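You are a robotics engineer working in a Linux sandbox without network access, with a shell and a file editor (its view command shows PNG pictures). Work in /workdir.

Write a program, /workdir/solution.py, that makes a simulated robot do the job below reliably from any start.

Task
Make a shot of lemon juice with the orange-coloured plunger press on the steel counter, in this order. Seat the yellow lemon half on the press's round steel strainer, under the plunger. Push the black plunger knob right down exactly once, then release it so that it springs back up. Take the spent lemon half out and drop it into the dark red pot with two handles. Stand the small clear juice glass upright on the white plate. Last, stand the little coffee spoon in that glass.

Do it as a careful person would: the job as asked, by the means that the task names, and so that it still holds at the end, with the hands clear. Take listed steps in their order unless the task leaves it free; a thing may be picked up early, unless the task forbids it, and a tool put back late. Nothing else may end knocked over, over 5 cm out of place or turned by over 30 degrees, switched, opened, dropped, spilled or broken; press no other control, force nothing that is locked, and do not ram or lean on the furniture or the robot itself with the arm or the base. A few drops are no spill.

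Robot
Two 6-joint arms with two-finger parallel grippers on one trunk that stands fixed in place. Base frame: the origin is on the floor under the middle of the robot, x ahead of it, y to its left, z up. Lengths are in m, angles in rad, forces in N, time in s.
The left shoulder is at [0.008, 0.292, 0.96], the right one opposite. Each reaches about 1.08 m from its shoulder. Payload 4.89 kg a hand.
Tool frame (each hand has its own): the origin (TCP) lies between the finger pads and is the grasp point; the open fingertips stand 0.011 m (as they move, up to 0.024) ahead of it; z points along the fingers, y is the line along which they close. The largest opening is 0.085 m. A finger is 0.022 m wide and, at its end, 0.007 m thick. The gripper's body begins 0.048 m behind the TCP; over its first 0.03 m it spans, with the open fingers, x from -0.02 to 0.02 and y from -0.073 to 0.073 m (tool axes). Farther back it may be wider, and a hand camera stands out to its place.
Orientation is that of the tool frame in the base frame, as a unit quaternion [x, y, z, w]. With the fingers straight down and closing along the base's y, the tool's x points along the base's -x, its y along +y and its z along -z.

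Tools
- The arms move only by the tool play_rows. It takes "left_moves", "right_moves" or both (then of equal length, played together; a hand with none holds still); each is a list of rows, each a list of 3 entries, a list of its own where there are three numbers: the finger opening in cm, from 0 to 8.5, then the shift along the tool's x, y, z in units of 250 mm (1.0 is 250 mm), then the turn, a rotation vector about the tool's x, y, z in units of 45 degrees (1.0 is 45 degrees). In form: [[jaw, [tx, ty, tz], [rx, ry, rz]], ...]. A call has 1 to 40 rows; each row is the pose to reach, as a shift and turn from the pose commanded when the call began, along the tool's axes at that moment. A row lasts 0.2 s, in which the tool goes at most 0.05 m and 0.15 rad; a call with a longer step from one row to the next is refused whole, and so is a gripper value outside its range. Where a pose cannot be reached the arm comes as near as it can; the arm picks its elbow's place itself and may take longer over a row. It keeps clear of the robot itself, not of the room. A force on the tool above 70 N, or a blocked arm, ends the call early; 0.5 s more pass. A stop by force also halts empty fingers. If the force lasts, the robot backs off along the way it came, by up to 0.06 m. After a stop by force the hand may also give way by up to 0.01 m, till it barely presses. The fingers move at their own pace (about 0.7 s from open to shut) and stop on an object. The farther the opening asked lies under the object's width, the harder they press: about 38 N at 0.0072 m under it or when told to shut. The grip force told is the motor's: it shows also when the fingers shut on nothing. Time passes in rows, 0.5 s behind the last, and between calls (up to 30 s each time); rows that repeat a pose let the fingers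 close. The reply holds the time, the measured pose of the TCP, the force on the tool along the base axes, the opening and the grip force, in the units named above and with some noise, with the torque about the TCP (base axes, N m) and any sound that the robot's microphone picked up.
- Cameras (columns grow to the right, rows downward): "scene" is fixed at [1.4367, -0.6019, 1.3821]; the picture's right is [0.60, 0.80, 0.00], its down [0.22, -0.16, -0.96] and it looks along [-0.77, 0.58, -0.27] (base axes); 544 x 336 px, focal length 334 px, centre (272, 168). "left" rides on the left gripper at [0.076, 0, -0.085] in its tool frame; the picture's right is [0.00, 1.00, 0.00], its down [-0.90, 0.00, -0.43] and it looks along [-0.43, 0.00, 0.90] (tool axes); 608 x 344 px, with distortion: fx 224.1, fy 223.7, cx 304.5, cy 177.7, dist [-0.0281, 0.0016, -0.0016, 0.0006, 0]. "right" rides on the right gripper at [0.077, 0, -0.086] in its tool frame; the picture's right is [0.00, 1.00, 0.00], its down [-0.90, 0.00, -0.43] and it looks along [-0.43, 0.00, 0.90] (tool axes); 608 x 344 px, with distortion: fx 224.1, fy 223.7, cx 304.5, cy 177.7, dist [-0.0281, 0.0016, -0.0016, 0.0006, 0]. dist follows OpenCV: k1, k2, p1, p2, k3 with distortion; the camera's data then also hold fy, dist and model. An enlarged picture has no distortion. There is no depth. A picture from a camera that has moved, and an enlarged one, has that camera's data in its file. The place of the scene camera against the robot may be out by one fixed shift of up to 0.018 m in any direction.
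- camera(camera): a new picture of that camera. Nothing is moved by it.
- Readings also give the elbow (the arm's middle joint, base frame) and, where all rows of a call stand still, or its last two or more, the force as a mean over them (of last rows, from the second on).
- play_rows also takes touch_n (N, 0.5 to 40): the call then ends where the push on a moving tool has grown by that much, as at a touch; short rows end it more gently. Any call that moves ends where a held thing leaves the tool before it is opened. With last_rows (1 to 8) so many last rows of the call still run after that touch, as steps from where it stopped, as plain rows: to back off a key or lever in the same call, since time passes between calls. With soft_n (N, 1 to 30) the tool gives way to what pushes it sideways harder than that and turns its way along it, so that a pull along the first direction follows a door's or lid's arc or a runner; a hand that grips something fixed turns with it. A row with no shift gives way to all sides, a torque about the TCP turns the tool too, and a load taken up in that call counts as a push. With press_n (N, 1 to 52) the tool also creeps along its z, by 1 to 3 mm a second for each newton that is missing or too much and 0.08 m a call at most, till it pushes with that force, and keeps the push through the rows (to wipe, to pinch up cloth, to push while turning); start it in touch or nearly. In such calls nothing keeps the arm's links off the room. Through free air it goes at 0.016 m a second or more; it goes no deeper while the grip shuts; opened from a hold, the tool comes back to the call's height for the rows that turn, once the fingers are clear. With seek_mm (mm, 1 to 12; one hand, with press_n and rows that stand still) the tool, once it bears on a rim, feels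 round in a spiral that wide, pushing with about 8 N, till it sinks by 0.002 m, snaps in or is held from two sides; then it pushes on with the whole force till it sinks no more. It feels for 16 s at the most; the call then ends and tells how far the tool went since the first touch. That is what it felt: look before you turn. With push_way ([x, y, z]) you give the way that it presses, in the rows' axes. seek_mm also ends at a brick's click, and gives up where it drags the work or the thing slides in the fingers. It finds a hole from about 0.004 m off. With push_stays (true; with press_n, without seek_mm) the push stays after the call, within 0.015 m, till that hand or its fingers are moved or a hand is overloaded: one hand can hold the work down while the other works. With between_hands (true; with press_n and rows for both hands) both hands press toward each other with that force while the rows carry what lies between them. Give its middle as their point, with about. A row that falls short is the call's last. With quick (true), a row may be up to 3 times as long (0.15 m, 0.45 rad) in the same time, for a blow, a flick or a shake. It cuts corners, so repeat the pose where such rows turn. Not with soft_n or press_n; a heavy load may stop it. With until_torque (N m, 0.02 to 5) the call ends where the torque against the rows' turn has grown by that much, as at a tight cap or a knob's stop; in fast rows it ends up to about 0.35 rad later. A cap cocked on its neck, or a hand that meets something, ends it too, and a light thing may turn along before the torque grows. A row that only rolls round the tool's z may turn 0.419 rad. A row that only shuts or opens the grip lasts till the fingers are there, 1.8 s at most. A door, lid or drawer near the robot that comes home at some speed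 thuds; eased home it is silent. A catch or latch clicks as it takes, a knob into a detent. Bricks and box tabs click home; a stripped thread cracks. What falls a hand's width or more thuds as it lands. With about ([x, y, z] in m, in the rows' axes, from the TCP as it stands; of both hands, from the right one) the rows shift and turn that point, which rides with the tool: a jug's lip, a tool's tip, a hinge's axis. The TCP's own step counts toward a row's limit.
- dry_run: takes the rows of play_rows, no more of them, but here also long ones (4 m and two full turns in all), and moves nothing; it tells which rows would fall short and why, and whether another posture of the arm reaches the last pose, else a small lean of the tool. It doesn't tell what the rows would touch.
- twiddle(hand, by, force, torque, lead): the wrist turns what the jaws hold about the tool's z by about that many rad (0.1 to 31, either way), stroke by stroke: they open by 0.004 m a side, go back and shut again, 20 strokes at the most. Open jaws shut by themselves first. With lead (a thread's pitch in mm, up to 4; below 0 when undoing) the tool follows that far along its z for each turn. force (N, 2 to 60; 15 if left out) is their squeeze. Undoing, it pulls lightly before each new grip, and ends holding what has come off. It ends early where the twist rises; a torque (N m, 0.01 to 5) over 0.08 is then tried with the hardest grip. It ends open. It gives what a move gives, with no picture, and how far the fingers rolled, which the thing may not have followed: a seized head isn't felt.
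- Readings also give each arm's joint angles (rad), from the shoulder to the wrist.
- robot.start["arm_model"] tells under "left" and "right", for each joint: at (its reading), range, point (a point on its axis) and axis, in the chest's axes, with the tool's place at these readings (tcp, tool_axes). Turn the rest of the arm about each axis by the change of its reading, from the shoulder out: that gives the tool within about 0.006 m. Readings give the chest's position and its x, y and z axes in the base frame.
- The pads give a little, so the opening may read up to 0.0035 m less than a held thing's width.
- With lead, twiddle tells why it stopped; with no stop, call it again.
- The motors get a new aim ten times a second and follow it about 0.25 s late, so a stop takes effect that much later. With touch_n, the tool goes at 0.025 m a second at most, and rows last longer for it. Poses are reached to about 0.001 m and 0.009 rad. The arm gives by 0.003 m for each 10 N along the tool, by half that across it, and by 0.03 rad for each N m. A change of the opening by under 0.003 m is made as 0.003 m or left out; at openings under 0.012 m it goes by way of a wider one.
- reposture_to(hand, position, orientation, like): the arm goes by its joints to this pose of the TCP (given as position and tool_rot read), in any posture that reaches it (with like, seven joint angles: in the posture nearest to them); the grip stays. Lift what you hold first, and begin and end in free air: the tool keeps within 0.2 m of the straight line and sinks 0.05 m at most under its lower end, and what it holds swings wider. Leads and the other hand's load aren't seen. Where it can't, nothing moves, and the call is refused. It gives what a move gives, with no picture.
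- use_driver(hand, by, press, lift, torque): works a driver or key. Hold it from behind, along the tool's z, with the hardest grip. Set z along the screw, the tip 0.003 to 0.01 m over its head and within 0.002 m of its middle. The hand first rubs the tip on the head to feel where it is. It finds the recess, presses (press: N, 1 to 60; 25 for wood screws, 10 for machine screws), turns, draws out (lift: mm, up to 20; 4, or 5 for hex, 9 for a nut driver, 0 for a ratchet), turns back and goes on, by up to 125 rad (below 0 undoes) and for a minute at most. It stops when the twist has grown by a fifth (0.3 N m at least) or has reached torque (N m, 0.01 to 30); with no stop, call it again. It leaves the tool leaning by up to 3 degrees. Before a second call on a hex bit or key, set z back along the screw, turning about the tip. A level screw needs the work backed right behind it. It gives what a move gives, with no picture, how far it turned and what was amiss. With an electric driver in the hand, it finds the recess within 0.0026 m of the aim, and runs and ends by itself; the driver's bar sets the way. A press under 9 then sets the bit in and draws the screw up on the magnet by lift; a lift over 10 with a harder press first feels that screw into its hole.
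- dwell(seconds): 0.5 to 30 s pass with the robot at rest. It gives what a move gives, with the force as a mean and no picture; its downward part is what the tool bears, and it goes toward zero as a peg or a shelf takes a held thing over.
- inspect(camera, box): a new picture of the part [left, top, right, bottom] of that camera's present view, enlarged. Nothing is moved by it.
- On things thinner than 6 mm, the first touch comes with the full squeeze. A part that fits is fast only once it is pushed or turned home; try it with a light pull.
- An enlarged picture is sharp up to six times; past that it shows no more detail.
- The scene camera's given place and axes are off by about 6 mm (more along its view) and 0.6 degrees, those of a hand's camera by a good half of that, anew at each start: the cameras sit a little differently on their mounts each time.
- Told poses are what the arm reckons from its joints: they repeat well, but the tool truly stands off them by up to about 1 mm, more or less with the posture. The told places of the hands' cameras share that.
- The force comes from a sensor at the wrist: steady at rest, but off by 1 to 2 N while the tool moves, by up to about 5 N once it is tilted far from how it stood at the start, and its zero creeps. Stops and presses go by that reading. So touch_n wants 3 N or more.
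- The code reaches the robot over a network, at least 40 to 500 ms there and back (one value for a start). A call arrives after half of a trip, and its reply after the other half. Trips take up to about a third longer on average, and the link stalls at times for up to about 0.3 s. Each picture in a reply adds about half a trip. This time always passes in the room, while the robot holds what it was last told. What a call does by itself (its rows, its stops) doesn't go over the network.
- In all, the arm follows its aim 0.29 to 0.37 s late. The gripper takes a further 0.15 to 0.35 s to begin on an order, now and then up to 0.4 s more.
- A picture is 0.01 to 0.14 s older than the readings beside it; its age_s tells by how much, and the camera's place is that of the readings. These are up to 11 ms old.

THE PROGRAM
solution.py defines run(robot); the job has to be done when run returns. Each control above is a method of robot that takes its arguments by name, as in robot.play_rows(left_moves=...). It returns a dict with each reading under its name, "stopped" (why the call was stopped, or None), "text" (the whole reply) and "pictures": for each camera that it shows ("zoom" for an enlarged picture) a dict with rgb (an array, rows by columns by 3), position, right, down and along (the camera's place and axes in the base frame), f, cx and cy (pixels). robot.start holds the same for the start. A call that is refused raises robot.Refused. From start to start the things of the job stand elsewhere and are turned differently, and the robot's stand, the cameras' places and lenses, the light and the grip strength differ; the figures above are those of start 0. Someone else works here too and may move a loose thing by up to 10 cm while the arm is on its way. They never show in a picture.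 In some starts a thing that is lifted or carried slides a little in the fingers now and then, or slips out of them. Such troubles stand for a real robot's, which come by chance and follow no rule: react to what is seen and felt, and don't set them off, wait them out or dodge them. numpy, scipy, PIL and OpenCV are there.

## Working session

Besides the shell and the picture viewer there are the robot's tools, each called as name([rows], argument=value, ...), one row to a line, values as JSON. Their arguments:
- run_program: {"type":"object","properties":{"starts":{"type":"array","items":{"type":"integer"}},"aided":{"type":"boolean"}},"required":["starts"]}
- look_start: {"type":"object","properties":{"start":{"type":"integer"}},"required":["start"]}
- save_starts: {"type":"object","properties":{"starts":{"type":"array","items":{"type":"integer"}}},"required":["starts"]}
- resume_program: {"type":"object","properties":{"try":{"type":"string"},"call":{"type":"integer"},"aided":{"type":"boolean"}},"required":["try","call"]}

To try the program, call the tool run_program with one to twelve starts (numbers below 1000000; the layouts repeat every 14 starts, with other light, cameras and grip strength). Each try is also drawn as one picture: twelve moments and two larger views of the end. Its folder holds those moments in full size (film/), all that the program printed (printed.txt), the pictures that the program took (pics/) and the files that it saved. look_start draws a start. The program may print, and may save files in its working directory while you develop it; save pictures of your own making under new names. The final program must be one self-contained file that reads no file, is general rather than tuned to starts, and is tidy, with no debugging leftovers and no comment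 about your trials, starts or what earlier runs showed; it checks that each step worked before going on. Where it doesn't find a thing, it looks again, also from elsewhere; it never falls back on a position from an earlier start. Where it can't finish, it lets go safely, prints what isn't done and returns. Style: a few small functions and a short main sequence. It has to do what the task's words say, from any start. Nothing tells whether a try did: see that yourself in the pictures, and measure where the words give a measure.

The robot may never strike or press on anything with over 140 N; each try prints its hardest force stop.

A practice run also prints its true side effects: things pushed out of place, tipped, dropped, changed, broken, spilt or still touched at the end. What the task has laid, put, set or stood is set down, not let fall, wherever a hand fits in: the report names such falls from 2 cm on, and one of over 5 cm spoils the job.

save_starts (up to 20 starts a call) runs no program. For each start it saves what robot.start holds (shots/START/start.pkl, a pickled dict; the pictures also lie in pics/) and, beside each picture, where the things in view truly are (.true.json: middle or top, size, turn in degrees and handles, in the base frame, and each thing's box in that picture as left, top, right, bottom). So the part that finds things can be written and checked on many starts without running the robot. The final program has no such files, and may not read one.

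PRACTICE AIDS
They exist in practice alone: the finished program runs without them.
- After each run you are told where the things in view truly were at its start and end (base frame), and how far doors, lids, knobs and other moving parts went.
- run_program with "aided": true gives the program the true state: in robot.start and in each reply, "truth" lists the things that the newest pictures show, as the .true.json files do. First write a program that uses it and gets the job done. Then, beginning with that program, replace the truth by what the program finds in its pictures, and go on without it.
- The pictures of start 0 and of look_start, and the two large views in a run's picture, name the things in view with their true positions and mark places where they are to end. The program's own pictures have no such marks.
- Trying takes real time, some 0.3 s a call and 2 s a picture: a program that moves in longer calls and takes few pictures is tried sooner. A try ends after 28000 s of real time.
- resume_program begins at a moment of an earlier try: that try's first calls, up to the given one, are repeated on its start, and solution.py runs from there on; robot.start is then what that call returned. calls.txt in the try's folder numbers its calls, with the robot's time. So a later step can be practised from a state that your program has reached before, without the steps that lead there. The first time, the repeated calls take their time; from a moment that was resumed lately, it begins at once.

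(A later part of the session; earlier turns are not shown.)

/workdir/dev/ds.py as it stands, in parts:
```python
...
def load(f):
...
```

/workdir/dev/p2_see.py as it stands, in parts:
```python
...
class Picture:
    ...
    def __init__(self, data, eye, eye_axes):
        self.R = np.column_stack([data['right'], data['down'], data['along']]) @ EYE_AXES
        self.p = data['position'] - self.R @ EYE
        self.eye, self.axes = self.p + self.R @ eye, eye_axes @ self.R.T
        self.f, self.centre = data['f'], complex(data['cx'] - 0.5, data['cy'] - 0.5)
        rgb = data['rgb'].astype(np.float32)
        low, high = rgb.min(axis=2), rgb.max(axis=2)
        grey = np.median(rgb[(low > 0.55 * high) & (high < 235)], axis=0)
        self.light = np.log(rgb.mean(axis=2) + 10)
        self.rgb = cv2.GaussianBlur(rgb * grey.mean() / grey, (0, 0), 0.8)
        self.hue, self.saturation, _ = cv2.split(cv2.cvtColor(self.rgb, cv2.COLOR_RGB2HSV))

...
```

run_program(starts=[213,214,215,216,217,218,219,220,221,222,223,224])

```text
start 213: the program ran to its end; ended at 442 s after 256 calls; force stops 0; side effects: none; picture: runs/046_start213/film.png
truly, at the start (base frame, m): lemon half middle [0.807, -0.171, 0.902], turned 69.0 degrees; citrus press strainer top [0.83, -0.01, 1.034], turned 90.0 degrees; citrus press plunger middle [0.83, -0.01, 1.193], slid to -0.0 (shut 0.0, open 0.086); enamel pot middle [0.764, 0.302, 0.94], turned 142.0 degrees; small glass middle [0.83, -0.01, 0.942], turned -90.0 degrees; serving platter middle [0.793, -0.209, 0.894], turned 69.0 degrees; coffee spoon middle [0.702, -0.476, 0.885], turned 128.0 degrees
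truly, at the end (base frame, m): lemon half middle [0.791, 0.304, 0.897], turned 71.0 degrees; citrus press strainer top [0.83, -0.01, 1.034], turned 90.0 degrees; citrus press plunger middle [0.83, -0.01, 1.193], slid to -0.0 (shut 0.0, open 0.086); enamel pot middle [0.764, 0.302, 0.94], turned 142.0 degrees; small glass middle [0.783, -0.212, 0.939], turned -109.0 degrees; serving platter middle [0.793, -0.209, 0.894], turned 69.0 degrees; coffee spoon middle [0.788, -0.208, 0.951], turned -168.0 degrees
truly, parts that move: citrus press plunger slides from 0 (shut) to 86 (open) mm: -0 at the start, -0 to 75.4 on the way, -0 at the end; brava sauce pump head slides from 0 (shut) to 30 (open) mm: -0 at the start, -0 to -0 on the way, -0 at the end; alioli pump head slides from 0 (shut) to 30 (open) mm: -0 at the start, -0 to -0 on the way, -0 at the end; napkin drawer slides from 0 (shut) to 400 (open) mm: 0 at the start, 0 to 0 on the way, 0 at the end; roll drawer slides from 0 (shut) to 400 (open) mm: 0 at the start, 0 to 0 on the way, 0 at the end; toaster browning dial turns from 0 (shut) to 250 (open) degrees: 100 at the start, 100 to 100 on the way, 100 at the end; toaster lever slides from 0 (shut) to 76 (open) mm: -0 at the start, -0 to -0 on the way, -0 at the end
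stand the spoon in the glass: stopped in row 5 (right hand): the held thing left the tool

start 214: the program ran to its end; ended at 542 s after 262 calls; force stops 0; side effects: none; picture: runs/046_start214/film.png
truly, at the start (base frame, m): lemon half middle [0.711, -0.045, 0.902], turned 117.0 degrees; citrus press strainer top [0.83, 0.19, 1.034], turned 90.0 degrees; citrus press plunger middle [0.83, 0.19, 1.193], slid to -0.0 (shut 0.0, open 0.086); enamel pot middle [0.771, 0.507, 0.94], turned -55.0 degrees; small glass middle [0.787, 0.182, 0.942], turned -18.0 degrees; serving platter middle [0.729, -0.081, 0.894], turned 117.0 degrees; coffee spoon middle [0.776, -0.296, 0.885], turned 32.0 degrees
truly, at the end (base frame, m): lemon half middle [0.799, 0.512, 0.898], turned 178.0 degrees; citrus press strainer top [0.83, 0.19, 1.034], turned 90.0 degrees; citrus press plunger middle [0.83, 0.19, 1.193], slid to -0.0 (shut 0.0, open 0.086); enamel pot middle [0.771, 0.507, 0.94], turned -55.0 degrees; small glass middle [0.739, -0.074, 0.939], turned -84.0 degrees; serving platter middle [0.729, -0.081, 0.894], turned 117.0 degrees; coffee spoon middle [0.745, -0.075, 0.95], turned -179.0 degrees
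truly, parts that move: citrus press plunger slides from 0 (shut) to 86 (open) mm: -0 at the start, -0 to 75.1 on the way, -0 at the end; napkin drawer slides from 0 (shut) to 400 (open) mm: 0 at the start, 0 to 0 on the way, 0 at the end; brava sauce pump head slides from 0 (shut) to 30 (open) mm: -0 at the start, -0 to -0 on the way, -0 at the end; roll drawer slides from 0 (shut) to 400 (open) mm: 0 at the start, 0 to 0 on the way, 0 at the end; alioli pump head slides from 0 (shut) to 30 (open) mm: -0 at the start, -0 to -0 on the way, -0 at the end; toaster browning dial turns from 0 (shut) to 250 (open) degrees: 100 at the start, 100 to 100 on the way, 100 at the end; toaster lever slides from 0 (shut) to 76 (open) mm: -0 at the start, -0 to -0 on the way, -0 at the end
seat the lemon: stopped in row 4 (left hand): the held thing left the tool

start 215: the program ran to its end; ended at 413 s after 246 calls; force stops 0; side effects: none; picture: runs/046_start215/film.png
truly, at the start (base frame, m): lemon half middle [0.645, -0.24, 0.902], turned 168.0 degrees; citrus press strainer top [0.78, -0.06, 1.034], turned 90.0 degrees; citrus press plunger middle [0.78, -0.06, 1.193], slid to -0.0 (shut 0.0, open 0.086); enamel pot middle [0.686, 0.296, 0.94], turned -161.0 degrees; small glass middle [0.797, -0.025, 0.942], turned -26.0 degrees; serving platter middle [0.684, -0.248, 0.894], turned 168.0 degrees; coffee spoon middle [0.632, -0.498, 0.885], turned -159.0 degrees
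truly, at the end (base frame, m): lemon half middle [0.714, 0.302, 0.895], turned -160.0 degrees; citrus press strainer top [0.78, -0.06, 1.034], turned 90.0 degrees; citrus press plunger middle [0.78, -0.06, 1.193], slid to -0.0 (shut 0.0, open 0.086); enamel pot middle [0.686, 0.296, 0.94], turned -161.0 degrees; small glass middle [0.68, -0.247, 0.939], turned -22.0 degrees; serving platter middle [0.684, -0.248, 0.894], turned 168.0 degrees; coffee spoon middle [0.686, -0.245, 0.951], turned -178.0 degrees
truly, parts that move: citrus press plunger slides from 0 (shut) to 86 (open) mm: -0 at the start, -0 to 73.8 on the way, -0 at the end; brava sauce pump head slides from 0 (shut) to 30 (open) mm: -0 at the start, -0 to -0 on the way, -0 at the end; alioli pump head slides from 0 (shut) to 30 (open) mm: -0 at the start, -0 to -0 on the way, -0 at the end; napkin drawer slides from 0 (shut) to 400 (open) mm: 0 at the start, 0 to 0 on the way, 0 at the end; roll drawer slides from 0 (shut) to 400 (open) mm: 0 at the start, 0 to 0 on the way, 0 at the end; toaster browning dial turns from 0 (shut) to 250 (open) degrees: 100 at the start, 100 to 100 on the way, 100 at the end; dish cupboard left door turns from 0 (shut) to 105 (open) degrees: 0 at the start, 0 to 0 on the way, 0 at the end
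put the glass under the spout: the glass has been moved

start 216: the program ran to its end; ended at 454 s after 247 calls; force stops 0; side effects: none; picture: runs/046_start216/film.png
truly, at the start (base frame, m): lemon half middle [0.881, -0.373, 0.902], turned 22.0 degrees; citrus press strainer top [0.93, -0.11, 1.034], turned 90.0 degrees; citrus press plunger middle [0.93, -0.11, 1.193], slid to -0.0 (shut 0.0, open 0.086); enamel pot middle [0.894, 0.209, 0.94], turned 175.0 degrees; small glass middle [0.946, -0.076, 0.942], turned 37.0 degrees; serving platter middle [0.844, -0.388, 0.894], turned 22.0 degrees; coffee spoon middle [0.832, -0.577, 0.885], turned -180.0 degrees
truly, at the end (base frame, m): lemon half middle [0.922, 0.213, 0.894], turned 60.0 degrees; citrus press strainer top [0.93, -0.11, 1.034], turned 90.0 degrees; citrus press plunger middle [0.93, -0.11, 1.193], slid to -0.0 (shut 0.0, open 0.086); enamel pot middle [0.894, 0.209, 0.94], turned 175.0 degrees; small glass middle [0.834, -0.39, 0.939], turned 12.0 degrees; serving platter middle [0.844, -0.388, 0.894], turned 22.0 degrees; coffee spoon middle [0.839, -0.392, 0.951], turned 166.0 degrees
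truly, parts that move: citrus press plunger slides from 0 (shut) to 86 (open) mm: -0 at the start, -0 to 75 on the way, -0 at the end; napkin drawer slides from 0 (shut) to 400 (open) mm: 0 at the start, 0 to 0 on the way, 0 at the end; brava sauce pump head slides from 0 (shut) to 30 (open) mm: -0 at the start, -0 to -0 on the way, -0 at the end; alioli pump head slides from 0 (shut) to 30 (open) mm: -0 at the start, -0 to -0 on the way, -0 at the end; roll drawer slides from 0 (shut) to 400 (open) mm: 0 at the start, 0 to 0 on the way, 0 at the end; toaster browning dial turns from 0 (shut) to 250 (open) degrees: 100 at the start, 100 to 100 on the way, 100 at the end; toaster lever slides from 0 (shut) to 76 (open) mm: -0 at the start, -0 to -0 on the way, -0 at the end; toaster cancel button slides from 0 (shut) to 2 (open) mm: -0 at the start, -0 to -0 on the way, -0 at the end

start 217: the program ran to its end; ended at 406 s after 225 calls; force stops 0; side effects: none; picture: runs/046_start217/film.png
truly, at the start (base frame, m): lemon half middle [0.737, -0.219, 0.902], turned 106.0 degrees; citrus press strainer top [0.88, -0.06, 1.034], turned 90.0 degrees; citrus press plunger middle [0.88, -0.06, 1.193], slid to -0.0 (shut 0.0, open 0.086); enamel pot middle [0.796, 0.448, 0.94], turned 98.0 degrees; small glass middle [0.88, -0.06, 0.942], turned -90.0 degrees; serving platter middle [0.748, -0.258, 0.894], turned 106.0 degrees; coffee spoon middle [0.839, -0.545, 0.885], turned -131.0 degrees
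truly, at the end (base frame, m): citrus press strainer top [0.88, -0.06, 1.034], turned 90.0 degrees; citrus press plunger middle [0.88, -0.06, 1.193], slid to -0.0 (shut 0.0, open 0.086); enamel pot middle [0.796, 0.448, 0.94], turned 98.0 degrees; small glass middle [0.746, -0.26, 0.939], turned -90.0 degrees; serving platter middle [0.748, -0.258, 0.894], turned 106.0 degrees; coffee spoon middle [0.751, -0.259, 0.95], turned -179.0 degrees
truly, parts that move: citrus press plunger slides from 0 (shut) to 86 (open) mm: -0 at the start, -0 to 74 on the way, -0 at the end; brava sauce pump head slides from 0 (shut) to 30 (open) mm: -0 at the start, -0 to -0 on the way, -0 at the end; napkin drawer slides from 0 (shut) to 400 (open) mm: 0 at the start, 0 to 0 on the way, 0 at the end; roll drawer slides from 0 (shut) to 400 (open) mm: 0 at the start, 0 to 0 on the way, 0 at the end; alioli pump head slides from 0 (shut) to 30 (open) mm: -0 at the start, -0 to -0 on the way, -0 at the end; toaster browning dial turns from 0 (shut) to 250 (open) degrees: 100 at the start, 100 to 100 on the way, 100 at the end; toaster lever slides from 0 (shut) to 76 (open) mm: -0 at the start, -0 to -0 on the way, -0 at the end

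start 218: the program ran to its end; ended at 546 s after 279 calls; force stops 0; side effects: none; picture: runs/046_start218/film.png
truly, at the start (base frame, m): lemon half middle [0.864, -0.049, 0.902], turned 79.0 degrees; citrus press strainer top [0.98, 0.09, 1.034], turned 90.0 degrees; citrus press plunger middle [0.98, 0.09, 1.193], slid to -0.0 (shut 0.0, open 0.086); enamel pot middle [0.898, 0.327, 0.94], turned 34.0 degrees; small glass middle [0.933, 0.098, 0.942], turned 11.0 degrees; serving platter middle [0.856, -0.088, 0.894], turned 79.0 degrees; coffee spoon middle [0.846, -0.351, 0.885], turned -83.0 degrees
truly, at the end (base frame, m): lemon half middle [0.927, 0.324, 0.895], turned 78.0 degrees; citrus press strainer top [0.98, 0.09, 1.034], turned 90.0 degrees; citrus press plunger middle [0.98, 0.09, 1.193], slid to -0.0 (shut 0.0, open 0.086); enamel pot middle [0.898, 0.327, 0.94], turned 34.0 degrees; small glass middle [0.846, -0.087, 0.939], turned -14.0 degrees; serving platter middle [0.856, -0.088, 0.894], turned 79.0 degrees; coffee spoon middle [0.851, -0.083, 0.951], turned -150.0 degrees
truly, parts that move: citrus press plunger slides from 0 (shut) to 86 (open) mm: -0 at the start, -0 to 73.7 on the way, -0 at the end; napkin drawer slides from 0 (shut) to 400 (open) mm: 0 at the start, 0 to 0 on the way, 0 at the end; brava sauce pump head slides from 0 (shut) to 30 (open) mm: -0 at the start, -0 to -0 on the way, -0 at the end; roll drawer slides from 0 (shut) to 400 (open) mm: 0 at the start, 0 to 0 on the way, 0 at the end; dish cupboard left door turns from 0 (shut) to 105 (open) degrees: 0 at the start, 0 to 0 on the way, 0 at the end; alioli pump head slides from 0 (shut) to 30 (open) mm: -0 at the start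, -0 to -0 on the way, -0 at the end
stand the spoon in the glass: the spoon is not in the fingers

start 219: the program ran to its end; ended at 476 s after 228 calls; force stops 0; side effects: none; picture: runs/046_start219/film.png
truly, at the start (base frame, m): lemon half middle [0.896, -0.185, 0.902], turned -102.0 degrees; citrus press strainer top [0.83, 0.04, 1.034], turned 90.0 degrees; citrus press plunger middle [0.83, 0.04, 1.193], slid to -0.0 (shut 0.0, open 0.086); enamel pot middle [0.738, 0.29, 0.94], turned 166.0 degrees; small glass middle [0.83, 0.04, 0.942], turned -90.0 degrees; serving platter middle [0.904, -0.146, 0.894], turned -102.0 degrees; coffee spoon middle [0.793, -0.361, 0.885], turned -58.0 degrees
truly, at the end (base frame, m): citrus press strainer top [0.83, 0.04, 1.034], turned 90.0 degrees; citrus press plunger middle [0.83, 0.04, 1.193], slid to -0.0 (shut 0.0, open 0.086); enamel pot middle [0.738, 0.29, 0.94], turned 166.0 degrees; small glass middle [0.899, -0.151, 0.939], turned -90.0 degrees; serving platter middle [0.904, -0.146, 0.894], turned -102.0 degrees; coffee spoon middle [0.902, -0.146, 0.951], turned -143.0 degrees
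truly, parts that move: citrus press plunger slides from 0 (shut) to 86 (open) mm: -0 at the start, -0 to 75.3 on the way, -0 at the end; napkin drawer slides from 0 (shut) to 400 (open) mm: 0 at the start, 0 to 0 on the way, 0 at the end; brava sauce pump head slides from 0 (shut) to 30 (open) mm: -0 at the start, -0 to -0 on the way, -0 at the end; roll drawer slides from 0 (shut) to 400 (open) mm: 0 at the start, 0 to 0 on the way, 0 at the end; dish cupboard left door turns from 0 (shut) to 105 (open) degrees: 0 at the start, 0 to 0 on the way, 0 at the end

start 220: the program ran to its end; ended at 456 s after 226 calls; force stops 0; side effects: none; picture: runs/046_start220/film.png
truly, at the start (base frame, m): lemon half middle [1.022, -0.218, 0.902], turned 9.0 degrees; citrus press strainer top [0.93, -0.01, 1.034], turned 90.0 degrees; citrus press plunger middle [0.93, -0.01, 1.193], slid to -0.0 (shut 0.0, open 0.086); enamel pot middle [0.866, 0.32, 0.94], turned -103.0 degrees; small glass middle [0.93, -0.01, 0.942], turned -90.0 degrees; serving platter middle [0.982, -0.225, 0.894], turned 9.0 degrees; coffee spoon middle [0.894, -0.507, 0.885], turned 38.0 degrees
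truly, at the end (base frame, m): lemon half middle [0.888, 0.313, 0.895], turned 38.0 degrees; citrus press strainer top [0.93, -0.01, 1.034], turned 90.0 degrees; citrus press plunger middle [0.93, -0.01, 1.193], slid to -0.0 (shut 0.0, open 0.086); enamel pot middle [0.866, 0.32, 0.94], turned -103.0 degrees; small glass middle [0.969, -0.224, 0.939], turned -114.0 degrees; serving platter middle [0.982, -0.225, 0.894], turned 9.0 degrees; coffee spoon middle [0.974, -0.22, 0.951], turned -161.0 degrees
truly, parts that move: citrus press plunger slides from 0 (shut) to 86 (open) mm: -0 at the start, -0 to 74.1 on the way, -0 at the end; napkin drawer slides from 0 (shut) to 400 (open) mm: 0 at the start, 0 to 0 on the way, 0 at the end; alioli pump head slides from 0 (shut) to 30 (open) mm: -0 at the start, -0 to -0 on the way, -0 at the end; brava sauce pump head slides from 0 (shut) to 30 (open) mm: -0 at the start, -0 to -0 on the way, -0 at the end; roll drawer slides from 0 (shut) to 400 (open) mm: 0 at the start, 0 to 0 on the way, 0 at the end; toaster browning dial turns from 0 (shut) to 250 (open) degrees: 100 at the start, 100 to 100 on the way, 100 at the end; toaster lever slides from 0 (shut) to 76 (open) mm: -0 at the start, -0 to -0 on the way, -0 at the end

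start 221: the program ran to its end; ended at 506 s after 253 calls; force stops 0; side effects: none; picture: runs/046_start221/film.png
truly, at the start (base frame, m): lemon half middle [0.696, -0.289, 0.902], turned 8.0 degrees; citrus press strainer top [0.78, 0.04, 1.034], turned 90.0 degrees; citrus press plunger middle [0.78, 0.04, 1.193], slid to -0.0 (shut 0.0, open 0.086); enamel pot middle [0.742, 0.428, 0.94], turned -82.0 degrees; small glass middle [0.797, 0.076, 0.942], turned -149.0 degrees; serving platter middle [0.656, -0.295, 0.894], turned 8.0 degrees; coffee spoon middle [0.584, -0.48, 0.884], turned 1.0 degrees
truly, at the end (base frame, m): lemon half middle [0.77, 0.428, 0.898], turned 67.0 degrees; citrus press strainer top [0.78, 0.04, 1.034], turned 90.0 degrees; citrus press plunger middle [0.78, 0.04, 1.193], slid to -0.0 (shut 0.0, open 0.086); enamel pot middle [0.742, 0.428, 0.94], turned -83.0 degrees; small glass middle [0.659, -0.299, 0.939], turned -173.0 degrees; serving platter middle [0.656, -0.295, 0.894], turned 8.0 degrees; coffee spoon middle [0.664, -0.303, 0.95], turned 153.0 degrees
truly, parts that move: citrus press plunger slides from 0 (shut) to 86 (open) mm: -0 at the start, -0 to 73.3 on the way, -0 at the end; napkin drawer slides from 0 (shut) to 400 (open) mm: 0 at the start, 0 to 0 on the way, 0 at the end; brava sauce pump head slides from 0 (shut) to 30 (open) mm: -0 at the start, -0 to -0 on the way, -0 at the end; alioli pump head slides from 0 (shut) to 30 (open) mm: -0 at the start, -0 to -0 on the way, -0 at the end; dish cupboard left door turns from 0 (shut) to 105 (open) degrees: 0 at the start, 0 to 0 on the way, 0 at the end; roll drawer slides from 0 (shut) to 400 (open) mm: 0 at the start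, 0 to 0 on the way, 0 at the end; toaster cancel button slides from 0 (shut) to 2 (open) mm: -0 at the start, -0 to -0 on the way, -0 at the end; toaster browning dial turns from 0 (shut) to 250 (open) degrees: 100 at the start, 100 to 100 on the way, 100 at the end

start 222: the program ran to its end; ended at 503 s after 250 calls; force stops 0; side effects: none; picture: runs/046_start222/film.png
truly, at the start (base frame, m): lemon half middle [0.84, -0.114, 0.902], turned 82.0 degrees; citrus press strainer top [0.93, 0.09, 1.034], turned 90.0 degrees; citrus press plunger middle [0.93, 0.09, 1.193], slid to -0.0 (shut 0.0, open 0.086); enamel pot middle [0.957, 0.464, 0.94], turned -159.0 degrees; small glass middle [0.891, 0.097, 0.942], turned -109.0 degrees; serving platter middle [0.834, -0.154, 0.894], turned 82.0 degrees; coffee spoon middle [0.95, -0.474, 0.885], turned 89.0 degrees
truly, at the end (base frame, m): citrus press strainer top [0.93, 0.09, 1.034], turned 90.0 degrees; citrus press plunger middle [0.93, 0.09, 1.193], slid to -0.0 (shut 0.0, open 0.086); enamel pot middle [0.957, 0.464, 0.94], turned -159.0 degrees; small glass middle [0.824, -0.157, 0.939], turned -135.0 degrees; serving platter middle [0.834, -0.154, 0.894], turned 82.0 degrees; coffee spoon middle [0.83, -0.156, 0.95], turned -170.0 degrees
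truly, parts that move: citrus press plunger slides from 0 (shut) to 86 (open) mm: -0 at the start, -0 to 74.2 on the way, -0 at the end; napkin drawer slides from 0 (shut) to 400 (open) mm: 0 at the start, 0 to 0 on the way, 0 at the end; brava sauce pump head slides from 0 (shut) to 30 (open) mm: -0 at the start, -0 to -0 on the way, -0 at the end; alioli pump head slides from 0 (shut) to 30 (open) mm: -0 at the start, -0 to -0 on the way, -0 at the end; roll drawer slides from 0 (shut) to 400 (open) mm: 0 at the start, 0 to 0 on the way, 0 at the end; toaster browning dial turns from 0 (shut) to 250 (open) degrees: 100 at the start, 100 to 100 on the way, 100 at the end; toaster lever slides from 0 (shut) to 76 (open) mm: -0 at the start, -0 to -0 on the way, -0 at the end

start 223: the program ran to its end; ended at 460 s after 242 calls; force stops 0; side effects: none; picture: runs/046_start223/film.png
truly, at the start (base frame, m): lemon half middle [0.806, -0.121, 0.902], turned -162.0 degrees; citrus press strainer top [0.93, 0.09, 1.034], turned 90.0 degrees; citrus press plunger middle [0.93, 0.09, 1.193], slid to -0.0 (shut 0.0, open 0.086); enamel pot middle [0.956, 0.396, 0.94], turned 1.0 degrees; small glass middle [0.896, 0.075, 0.942], turned 98.0 degrees; serving platter middle [0.844, -0.109, 0.894], turned -162.0 degrees; coffee spoon middle [0.901, -0.381, 0.885], turned -116.0 degrees
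truly, at the end (base frame, m): citrus press strainer top [0.93, 0.09, 1.034], turned 90.0 degrees; citrus press plunger middle [0.93, 0.09, 1.193], slid to -0.0 (shut 0.0, open 0.086); enamel pot middle [0.956, 0.396, 0.94], turned 1.0 degrees; small glass middle [0.843, -0.11, 0.939], turned 97.0 degrees; serving platter middle [0.844, -0.109, 0.894], turned -162.0 degrees; coffee spoon middle [0.848, -0.109, 0.95], turned -169.0 degrees
truly, parts that move: citrus press plunger slides from 0 (shut) to 86 (open) mm: -0 at the start, -0 to 75.1 on the way, -0 at the end; napkin drawer slides from 0 (shut) to 400 (open) mm: 0 at the start, 0 to 0 on the way, 0 at the end; brava sauce pump head slides from 0 (shut) to 30 (open) mm: -0 at the start, -0 to -0 on the way, -0 at the end; roll drawer slides from 0 (shut) to 400 (open) mm: 0 at the start, 0 to 0 on the way, 0 at the end; alioli pump head slides from 0 (shut) to 30 (open) mm: -0 at the start, -0 to -0 on the way, -0 at the end; toaster browning dial turns from 0 (shut) to 250 (open) degrees: 100 at the start, 100 to 100 on the way, 100 at the end; toaster lever slides from 0 (shut) to 76 (open) mm: -0 at the start, -0 to -0 on the way, -0 at the end

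start 224: the program ran to its end; ended at 498 s after 237 calls; force stops 0; side effects: none; picture: runs/046_start224/film.png
truly, at the start (base frame, m): lemon half middle [0.744, -0.207, 0.902], turned -83.0 degrees; citrus press strainer top [0.88, 0.04, 1.034], turned 90.0 degrees; citrus press plunger middle [0.88, 0.04, 1.193], slid to -0.0 (shut 0.0, open 0.086); enamel pot middle [0.774, 0.434, 0.94], turned -40.0 degrees; small glass middle [0.923, 0.05, 0.942], turned -157.0 degrees; serving platter middle [0.739, -0.167, 0.894], turned -83.0 degrees; coffee spoon middle [0.716, -0.408, 0.885], turned 66.0 degrees
truly, at the end (base frame, m): citrus press strainer top [0.88, 0.04, 1.034], turned 90.0 degrees; citrus press plunger middle [0.88, 0.04, 1.193], slid to -0.0 (shut 0.0, open 0.086); enamel pot middle [0.774, 0.434, 0.94], turned -40.0 degrees; small glass middle [0.734, -0.163, 0.939], turned 179.0 degrees; serving platter middle [0.739, -0.167, 0.894], turned -83.0 degrees; coffee spoon middle [0.738, -0.158, 0.951], turned -149.0 degrees
truly, parts that move: citrus press plunger slides from 0 (shut) to 86 (open) mm: -0 at the start, -0 to 76.1 on the way, -0 at the end; napkin drawer slides from 0 (shut) to 400 (open) mm: 0 at the start, 0 to 0 on the way, 0 at the end; brava sauce pump head slides from 0 (shut) to 30 (open) mm: -0 at the start, -0 to -0 on the way, -0 at the end; dish cupboard left door turns from 0 (shut) to 105 (open) degrees: 0 at the start, 0 to 0 on the way, 0 at the end; roll drawer slides from 0 (shut) to 400 (open) mm: 0 at the start, 0 to 0 on the way, 0 at the end; toaster browning dial turns from 0 (shut) to 250 (open) degrees: 100 at the start, 100 to 100 on the way, 100 at the end; alioli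 pump head slides from 0 (shut) to 30 (open) mm: -0 at the start, -0 to -0 on the way, -0 at the end
```

```bash
cd /workdir; cat dev/raw.py; ls runs/046_start217 runs/046_start217/film; ls runs/046_start217/pics | tr '\n' ' '
```

```text
"""raw.py run cols calls...: pictures of an unaided run."""
import sys,cv2,numpy as np
run,cols=sys.argv[1],int(sys.argv[2]); tiles=[]
for c in sys.argv[3:]:
    im=cv2.resize(cv2.imread(f'runs/{run}/pics/{int(c):03d}_zoom.png'),(456,258) if cols>2 else (608,344)); cv2.putText(im,c,(3,14),0,0.5,(255,0,255),1); tiles.append(im)
while len(tiles)%cols: tiles.append(tiles[0]*0)
cv2.imwrite('/tmp/a.png',np.vstack([np.hstack(tiles[i:i+cols]) for i in range(0,len(tiles),cols)]))
runs/046_start217:
calls.txt
film
film.png
pics
printed.txt
solution.py

runs/046_start217/film:
00_0s.png
01_21s.png
02_48s.png
03_66s.png
04_93s.png
05_113s.png
06_148s.png
07_179s.png
08_226s.png
09_273s.png
10_347s.png
11_406s.png
000_left.json 000_left.png 000_right.json 000_right.png 000_scene.json 000_scene.png 009_zoom.json 009_zoom.png 010_zoom.json 010_zoom.png 013_zoom.json 013_zoom.png 015_zoom.json 015_zoom.png 017_zoom.json 017_zoom.png 020_zoom.json 020_zoom.png 022_zoom.json 022_zoom.png 025_zoom.json 025_zoom.png 027_zoom.json 027_zoom.png 028_zoom.json 028_zoom.png 031_zoom.json 031_zoom.png 033_zoom.json 033_zoom.png 035_zoom.json 035_zoom.png 036_zoom.json 036_zoom.png 041_zoom.json 041_zoom.png 043_zoom.json 043_zoom.png 044_zoom.json 044_zoom.png 051_zoom.json 051_zoom.png 053_zoom.json 053_zoom.png 055_zoom.json 055_zoom.png 058_zoom.json 058_zoom.png 060_zoom.json 060_zoom.png 062_zoom.json 062_zoom.png 063_zoom.json 063_zoom.png 066_zoom.json 066_zoom.png 068_zoom.json 068_zoom.png 070_zoom.json 070_zoom.png 073_zoom.json 073_zoom.png 079_zoom.json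 079_zoom.png 080_zoom.json 080_zoom.png 095_zoom.json 095_zoom.png 101_zoom.json 101_zoom.png 104_zoom.json 104_zoom.png 106_zoom.json 106_zoom.png 107_zoom.json 107_zoom.png 114_zoom.json 114_zoom.png 115_zoom.json 115_zoom.png 133_zoom.json 133_zoom.png 136_zoom.json 136_zoom.png 138_zoom.json 138_zoom.png 139_zoom.json 139_zoom.png 140_zoom.json 140_zoom.png 142_zoom.json 142_zoom.png 143_zoom.json 143_zoom.png 145_zoom.json 145_zoom.png 150_zoom.json 150_zoom.png 151_zoom.json 151_zoom.png 160_zoom.json 160_zoom.png 167_zoom.json 167_zoom.png 168_zoom.json 168_zoom.png 174_zoom.json 174_zoom.png 176_zoom.json 176_zoom.png 178_zoom.json 178_zoom.png 185_zoom.json 185_zoom.png 186_zoom.json 186_zoom.png 188_zoom.json 188_zoom.png 200_zoom.json 200_zoom.png 206_zoom.json 206_zoom.png 213_zoom.json 213_zoom.png 215_zoom.json 215_zoom.png 217_zoom.json 217_zoom.png 219_zoom.json 219_zoom.png 222_zoom.json 222_zoom.png 224_zoom.json 224_zoom.png 226_zoom.json 226_zoom.png 231_zoom.json 231_zoom.png 232_zoom.json 232_zoom.png 249_zoom.json 249_zoom.png 260_zoom.json 260_zoom.png 261_zoom.json 261_zoom.png 262_zoom.json 262_zoom.png 
```

```bash
cd /workdir; cat > dev/potcheck.py <<'EOF'
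"""potcheck.py run:potx,poty ... : the last close picture of the pot in each unaided run."""
import sys,glob,json,cv2,numpy as np
tiles=[]
for a in sys.argv[1:]:
    run,xy=a.split(':'); pot=np.array([*map(float,xy.split(',')),0.9]); last=None
    for f in sorted(glob.glob(f'runs/{run}/pics/*_zoom.json')):
        j=json.load(open(f)); p=np.array(j['position'])
        if np.hypot(*(p-pot)[:2])<0.2 and p[2]>1.05: last=f
    im=cv2.resize(cv2.imread(last.replace('.json','.png')),(456,258)); cv2.putText(im,run+' '+last[-13:-10],(3,14),0,0.5,(255,0,255),1); tiles.append(im)
while len(tiles)%4: tiles.append(tiles[0]*0)
cv2.imwrite('/tmp/a.png',np.vstack([np.hstack(tiles[i:i+4]) for i in range(0,len(tiles),4)]))
EOF
python dev/potcheck.py 046_start217:0.796,0.448 046_start219:0.738,0.29 046_start222:0.957,0.464 046_start223:0.956,0.396 046_start224:0.774,0.434 040_start203:0.796,0.448 040_start205:0.738,0.29 040_start211:0.88,0.4
python - <<'EOF'
import glob,cv2,numpy as np
tiles=[]
for s in range(213,225):
    fs=sorted(glob.glob(f'/workdir/runs/046_start{s}/pics/*_zoom.png'))
    for f in fs[-2:]:
        im=cv2.imread(f); h,w=im.shape[:2]; im=cv2.resize(cv2.rotate(im[:, w//2-int(.55*h):w//2+int(.55*h)],cv2.ROTATE_180),(310,282)); cv2.putText(im,str(s),(3,14),0,0.5,(255,0,255),1); tiles.append(im)
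cv2.imwrite('/tmp/b.png',np.vstack([np.hstack(tiles[i:i+6]) for i in range(0,24,6)]))
EOF
```

```text
(no output)
```

View /tmp/a.png

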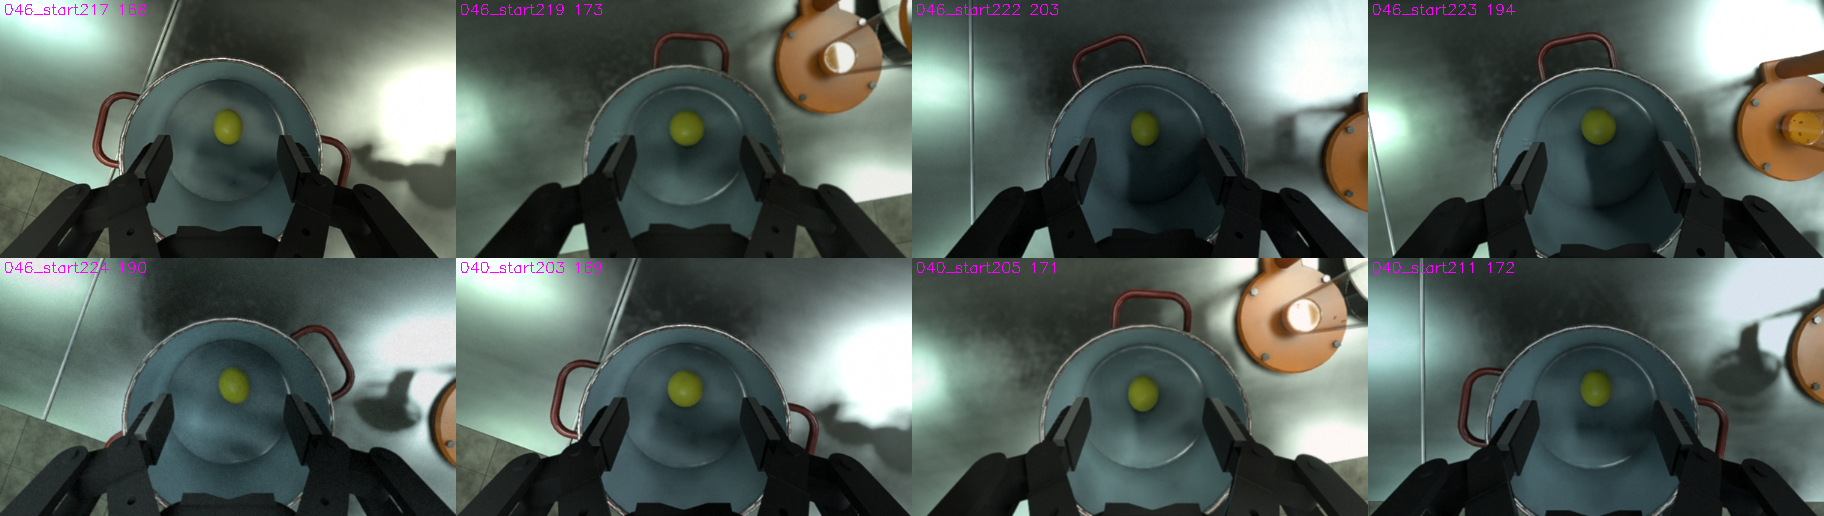

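View /tmp/b.png

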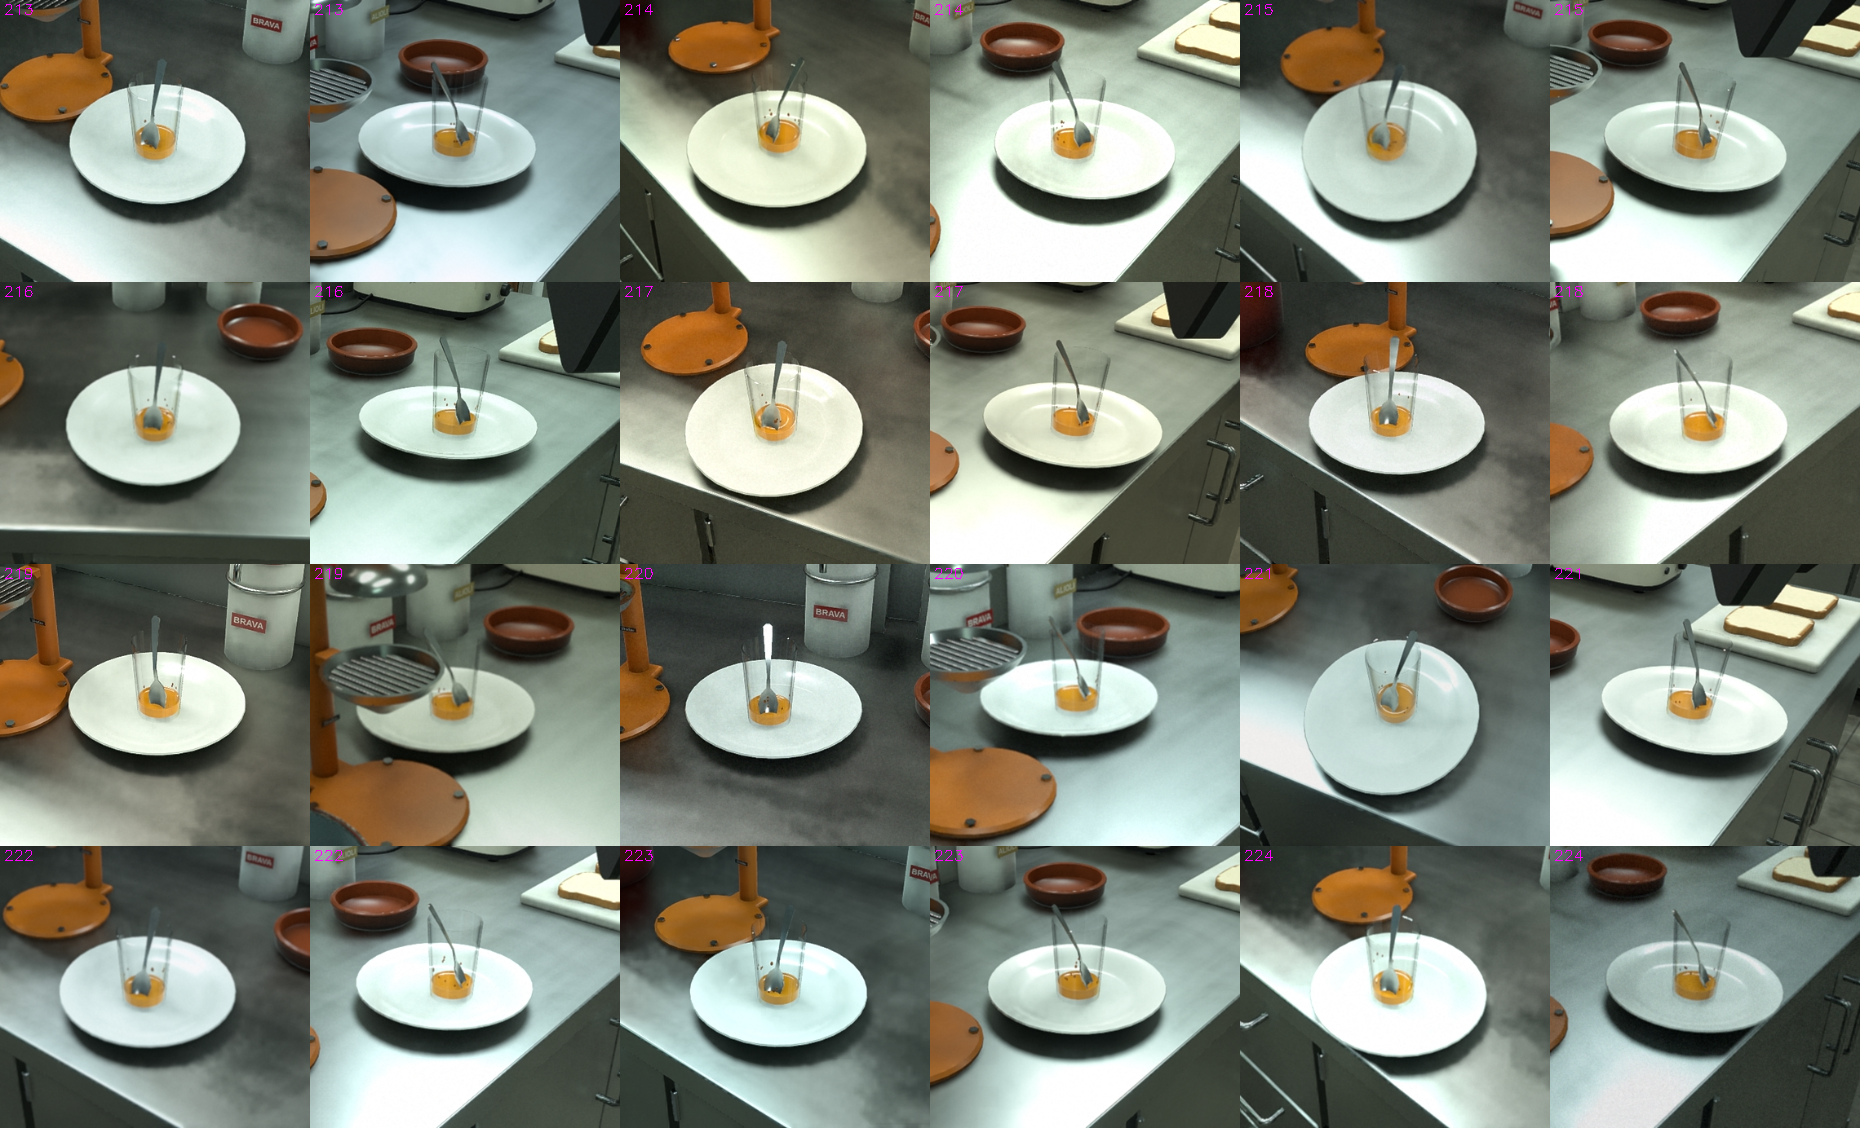

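```bash
cd /workdir; cmp solution.py dev/old/final_046.py && echo same; for r in 044_start139 038_start112 037_start109; do echo $r; awk '/== push/,/== see/' runs/$r/log.txt | grep -E "w=0.00|w=0.0 " | cut -c1-110 | sed -n 3,22p; done
```

```text
same
044_start139
  t=400.9 l p=[0.8144 0.1094 1.3374] err=[-0.3 -0.2  0.6] F=[-1.4 -6.2  1. ] w=0.0 g=30.2   
  t=402.8 l p=[0.9132 0.0927 1.3364] err=[ 0.1  0.5 -0.4] F=[-1.7 -6.   1.8] w=0.0 g=30.3   
  t=410.5 l p=[0.9129 0.0927 1.3029] err=[-0.3  0.   6.5] F=[-0.1 -6.6  4.1] w=0.0 g=27.7 {'touch_n': 3} stopp
  t=413.3 l p=[0.9125 0.0926 1.2508] err=[-0.4 -0.1  5.9] F=[-2.7 -6.4 12.6] w=0.0 g=28.0   
  t=415.4 l p=[0.9123 0.0928 1.2461] err=[0.1 0.3 3.3] F=[ 2.8 -5.6 18.9] w=0.0 g=27.2   
  t=417.6 l p=[0.912  0.0927 1.2448] err=[-1.6 -0.2  6.7] F=[ 5.5 -8.1 29.9] w=0.0 g=27.7   
  t=419.7 l p=[0.9116 0.0928 1.242 ] err=[-2.6  0.7  5.2] F=[ 0.7 -6.8 37.3] w=0.0 g=28.6   
  t=421.8 l p=[0.9114 0.0929 1.2393] err=[-0.9  0.3  5.3] F=[ 1.9 -5.9 44.8] w=0.0 g=28.0   
  t=423.9 l p=[0.9115 0.0928 1.2359] err=[-1.  -0.1  4.6] F=[ 5.1 -7.  54.1] w=0.0 g=28.3   
  t=425.6 l p=[0.9115 0.093  1.2345] err=[-2.   0.5  2.7] F=[ 2.5 -7.1 58.2] w=0.0 g=27.5   
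  t=430.6 l p=[0.9206 0.0908 1.2665] err=[  9.1  -2.2 -29.4] F=[-5.7 -5.9 10. ] w=0.0 g=27.6   
  t=434.1 l p=[0.8178 0.1098 1.3327] err=[ 3.1  0.2 -4.1] F=[-1.5 -7.   1.2] w=0.0 g=29.9   
038_start112
  t=258.1 l p=[0.7677 0.0821 1.3373] err=[0.2 0.8 0.5] F=[-0.3 -1.1 -1.5] w=0.0 g=32.4   
  t=259.6 l p=[0.8615 0.047  1.336 ] err=[ 0.  -0.1 -0.8] F=[ 0.  -1.8 -1.8] w=0.0 g=32.2   
  t=263.4 l p=[0.8609 0.0472 1.31  ] err=[-0.6  0.2 14. ] F=[ 1.4 -1.9 -0.7] w=0.0 g=33.5 {'touch_n': 3} stopp
  t=265.7 l p=[0.8602 0.0472 1.2568] err=[-0.7  0.   4.8] F=[-0.7 -2.9  8.2] w=0.0 g=34.2   
  t=267.4 l p=[0.86   0.0472 1.25  ] err=[0.  0.3 1.2] F=[ 1.1 -0.7  9.5] w=0.0 g=34.1   
  t=269.1 l p=[0.86   0.0474 1.2463] err=[-0.3 -0.1  4.3] F=[ 3.6 -2.9 17.6] w=0.0 g=33.8   
  t=270.9 l p=[0.8596 0.0472 1.2447] err=[-1.5  0.1  6.4] F=[ 5.  -1.9 28.8] w=0.0 g=34.2   
  t=272.6 l p=[0.8597 0.0474 1.2414] err=[-1.4  0.2  4.7] F=[ 3.3 -4.2 36.4] w=0.0 g=34.0   
  t=274.3 l p=[0.8594 0.0473 1.2385] err=[-1.3  0.6  5.1] F=[ 4.1 -3.2 45. ] w=0.0 g=33.8   
  t=276.0 l p=[0.8593 0.0476 1.2352] err=[-1.3  0.7  4.7] F=[ 7.7 -4.  53.4] w=0.0 g=34.6   
  t=277.1 l p=[0.8593 0.0475 1.2347] err=[-2.3  0.6  2.2] F=[ 2.1 -3.1 54.8] w=0.0 g=33.2   
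  t=281.3 l p=[0.8688 0.0448 1.266 ] err=[  9.5  -2.7 -29.9] F=[-3.3 -0.3  5.5] w=0.0 g=33.4   
  t=284.4 l p=[0.7707 0.0809 1.3331] err=[ 3.2 -0.4 -3.7] F=[ 0.5 -1.5 -1.8] w=0.0 g=32.5   
037_start109
  t=208.8 l p=[0.6675 0.0776 1.3371] err=[-0.4 -0.4  0.3] F=[2.2 3.6 1. ] w=0.0 g=17.6   
  t=210.2 l p=[0.7622 0.0438 1.3371] err=[0.3 0.  0.3] F=[1.4 3.  1.3] w=0.0 g=17.9   
  t=214.6 l p=[0.7617 0.0438 1.306 ] err=[-0.5  0.   8.9] F=[2.3 3.  3.5] w=0.0 g=12.8 {'touch_n': 3} stopped 
  t=217.0 l p=[0.7615 0.0438 1.2524] err=[-0.2  0.   4.4] F=[ 2.8  4.1 12.4] w=0.0 g=13.6   
  t=218.9 l p=[0.7613 0.0441 1.2464] err=[-0.6 -0.   2. ] F=[ 4.   3.6 15.2] w=0.0 g=13.0   
  t=220.7 l p=[0.761  0.0441 1.2447] err=[-1.1 -0.2  6.3] F=[ 5.9  0.9 26.2] w=0.0 g=13.1   
  t=222.5 l p=[0.761  0.0442 1.2435] err=[-1.3  0.7  6.8] F=[ 5.1  3.5 38. ] w=0.0 g=13.3   
  t=224.3 l p=[0.7607 0.0442 1.2399] err=[-1.4 -0.1  4.4] F=[ 7.1  0.9 48.3] w=0.0 g=13.0   
  t=225.9 l p=[0.7606 0.0442 1.2378] err=[-1.8  0.6  5. ] F=[ 3.7  2.1 56.7] w=0.0 g=13.1   
  t=227.1 l p=[0.7605 0.0445 1.2366] err=[-0.8  0.6  2.5] F=[ 5.2  1.1 60.8] w=0.0 g=13.0   
  t=228.3 l p=[0.7601 0.0444 1.2359] err=[-1.5  0.5  1.4] F=[ 3.8  2.7 62.7] w=0.0 g=13.2   
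  t=232.7 l p=[0.7699 0.0413 1.2665] err=[  9.8  -3.1 -29.9] F=[-1.3  4.6  8.9] w=0.0 g=13.1   
  t=235.9 l p=[0.6717 0.0775 1.3335] err=[ 3.8 -0.5 -3.3] F=[2.3 3.3 1.3] w=0.0 g=17.4   
```

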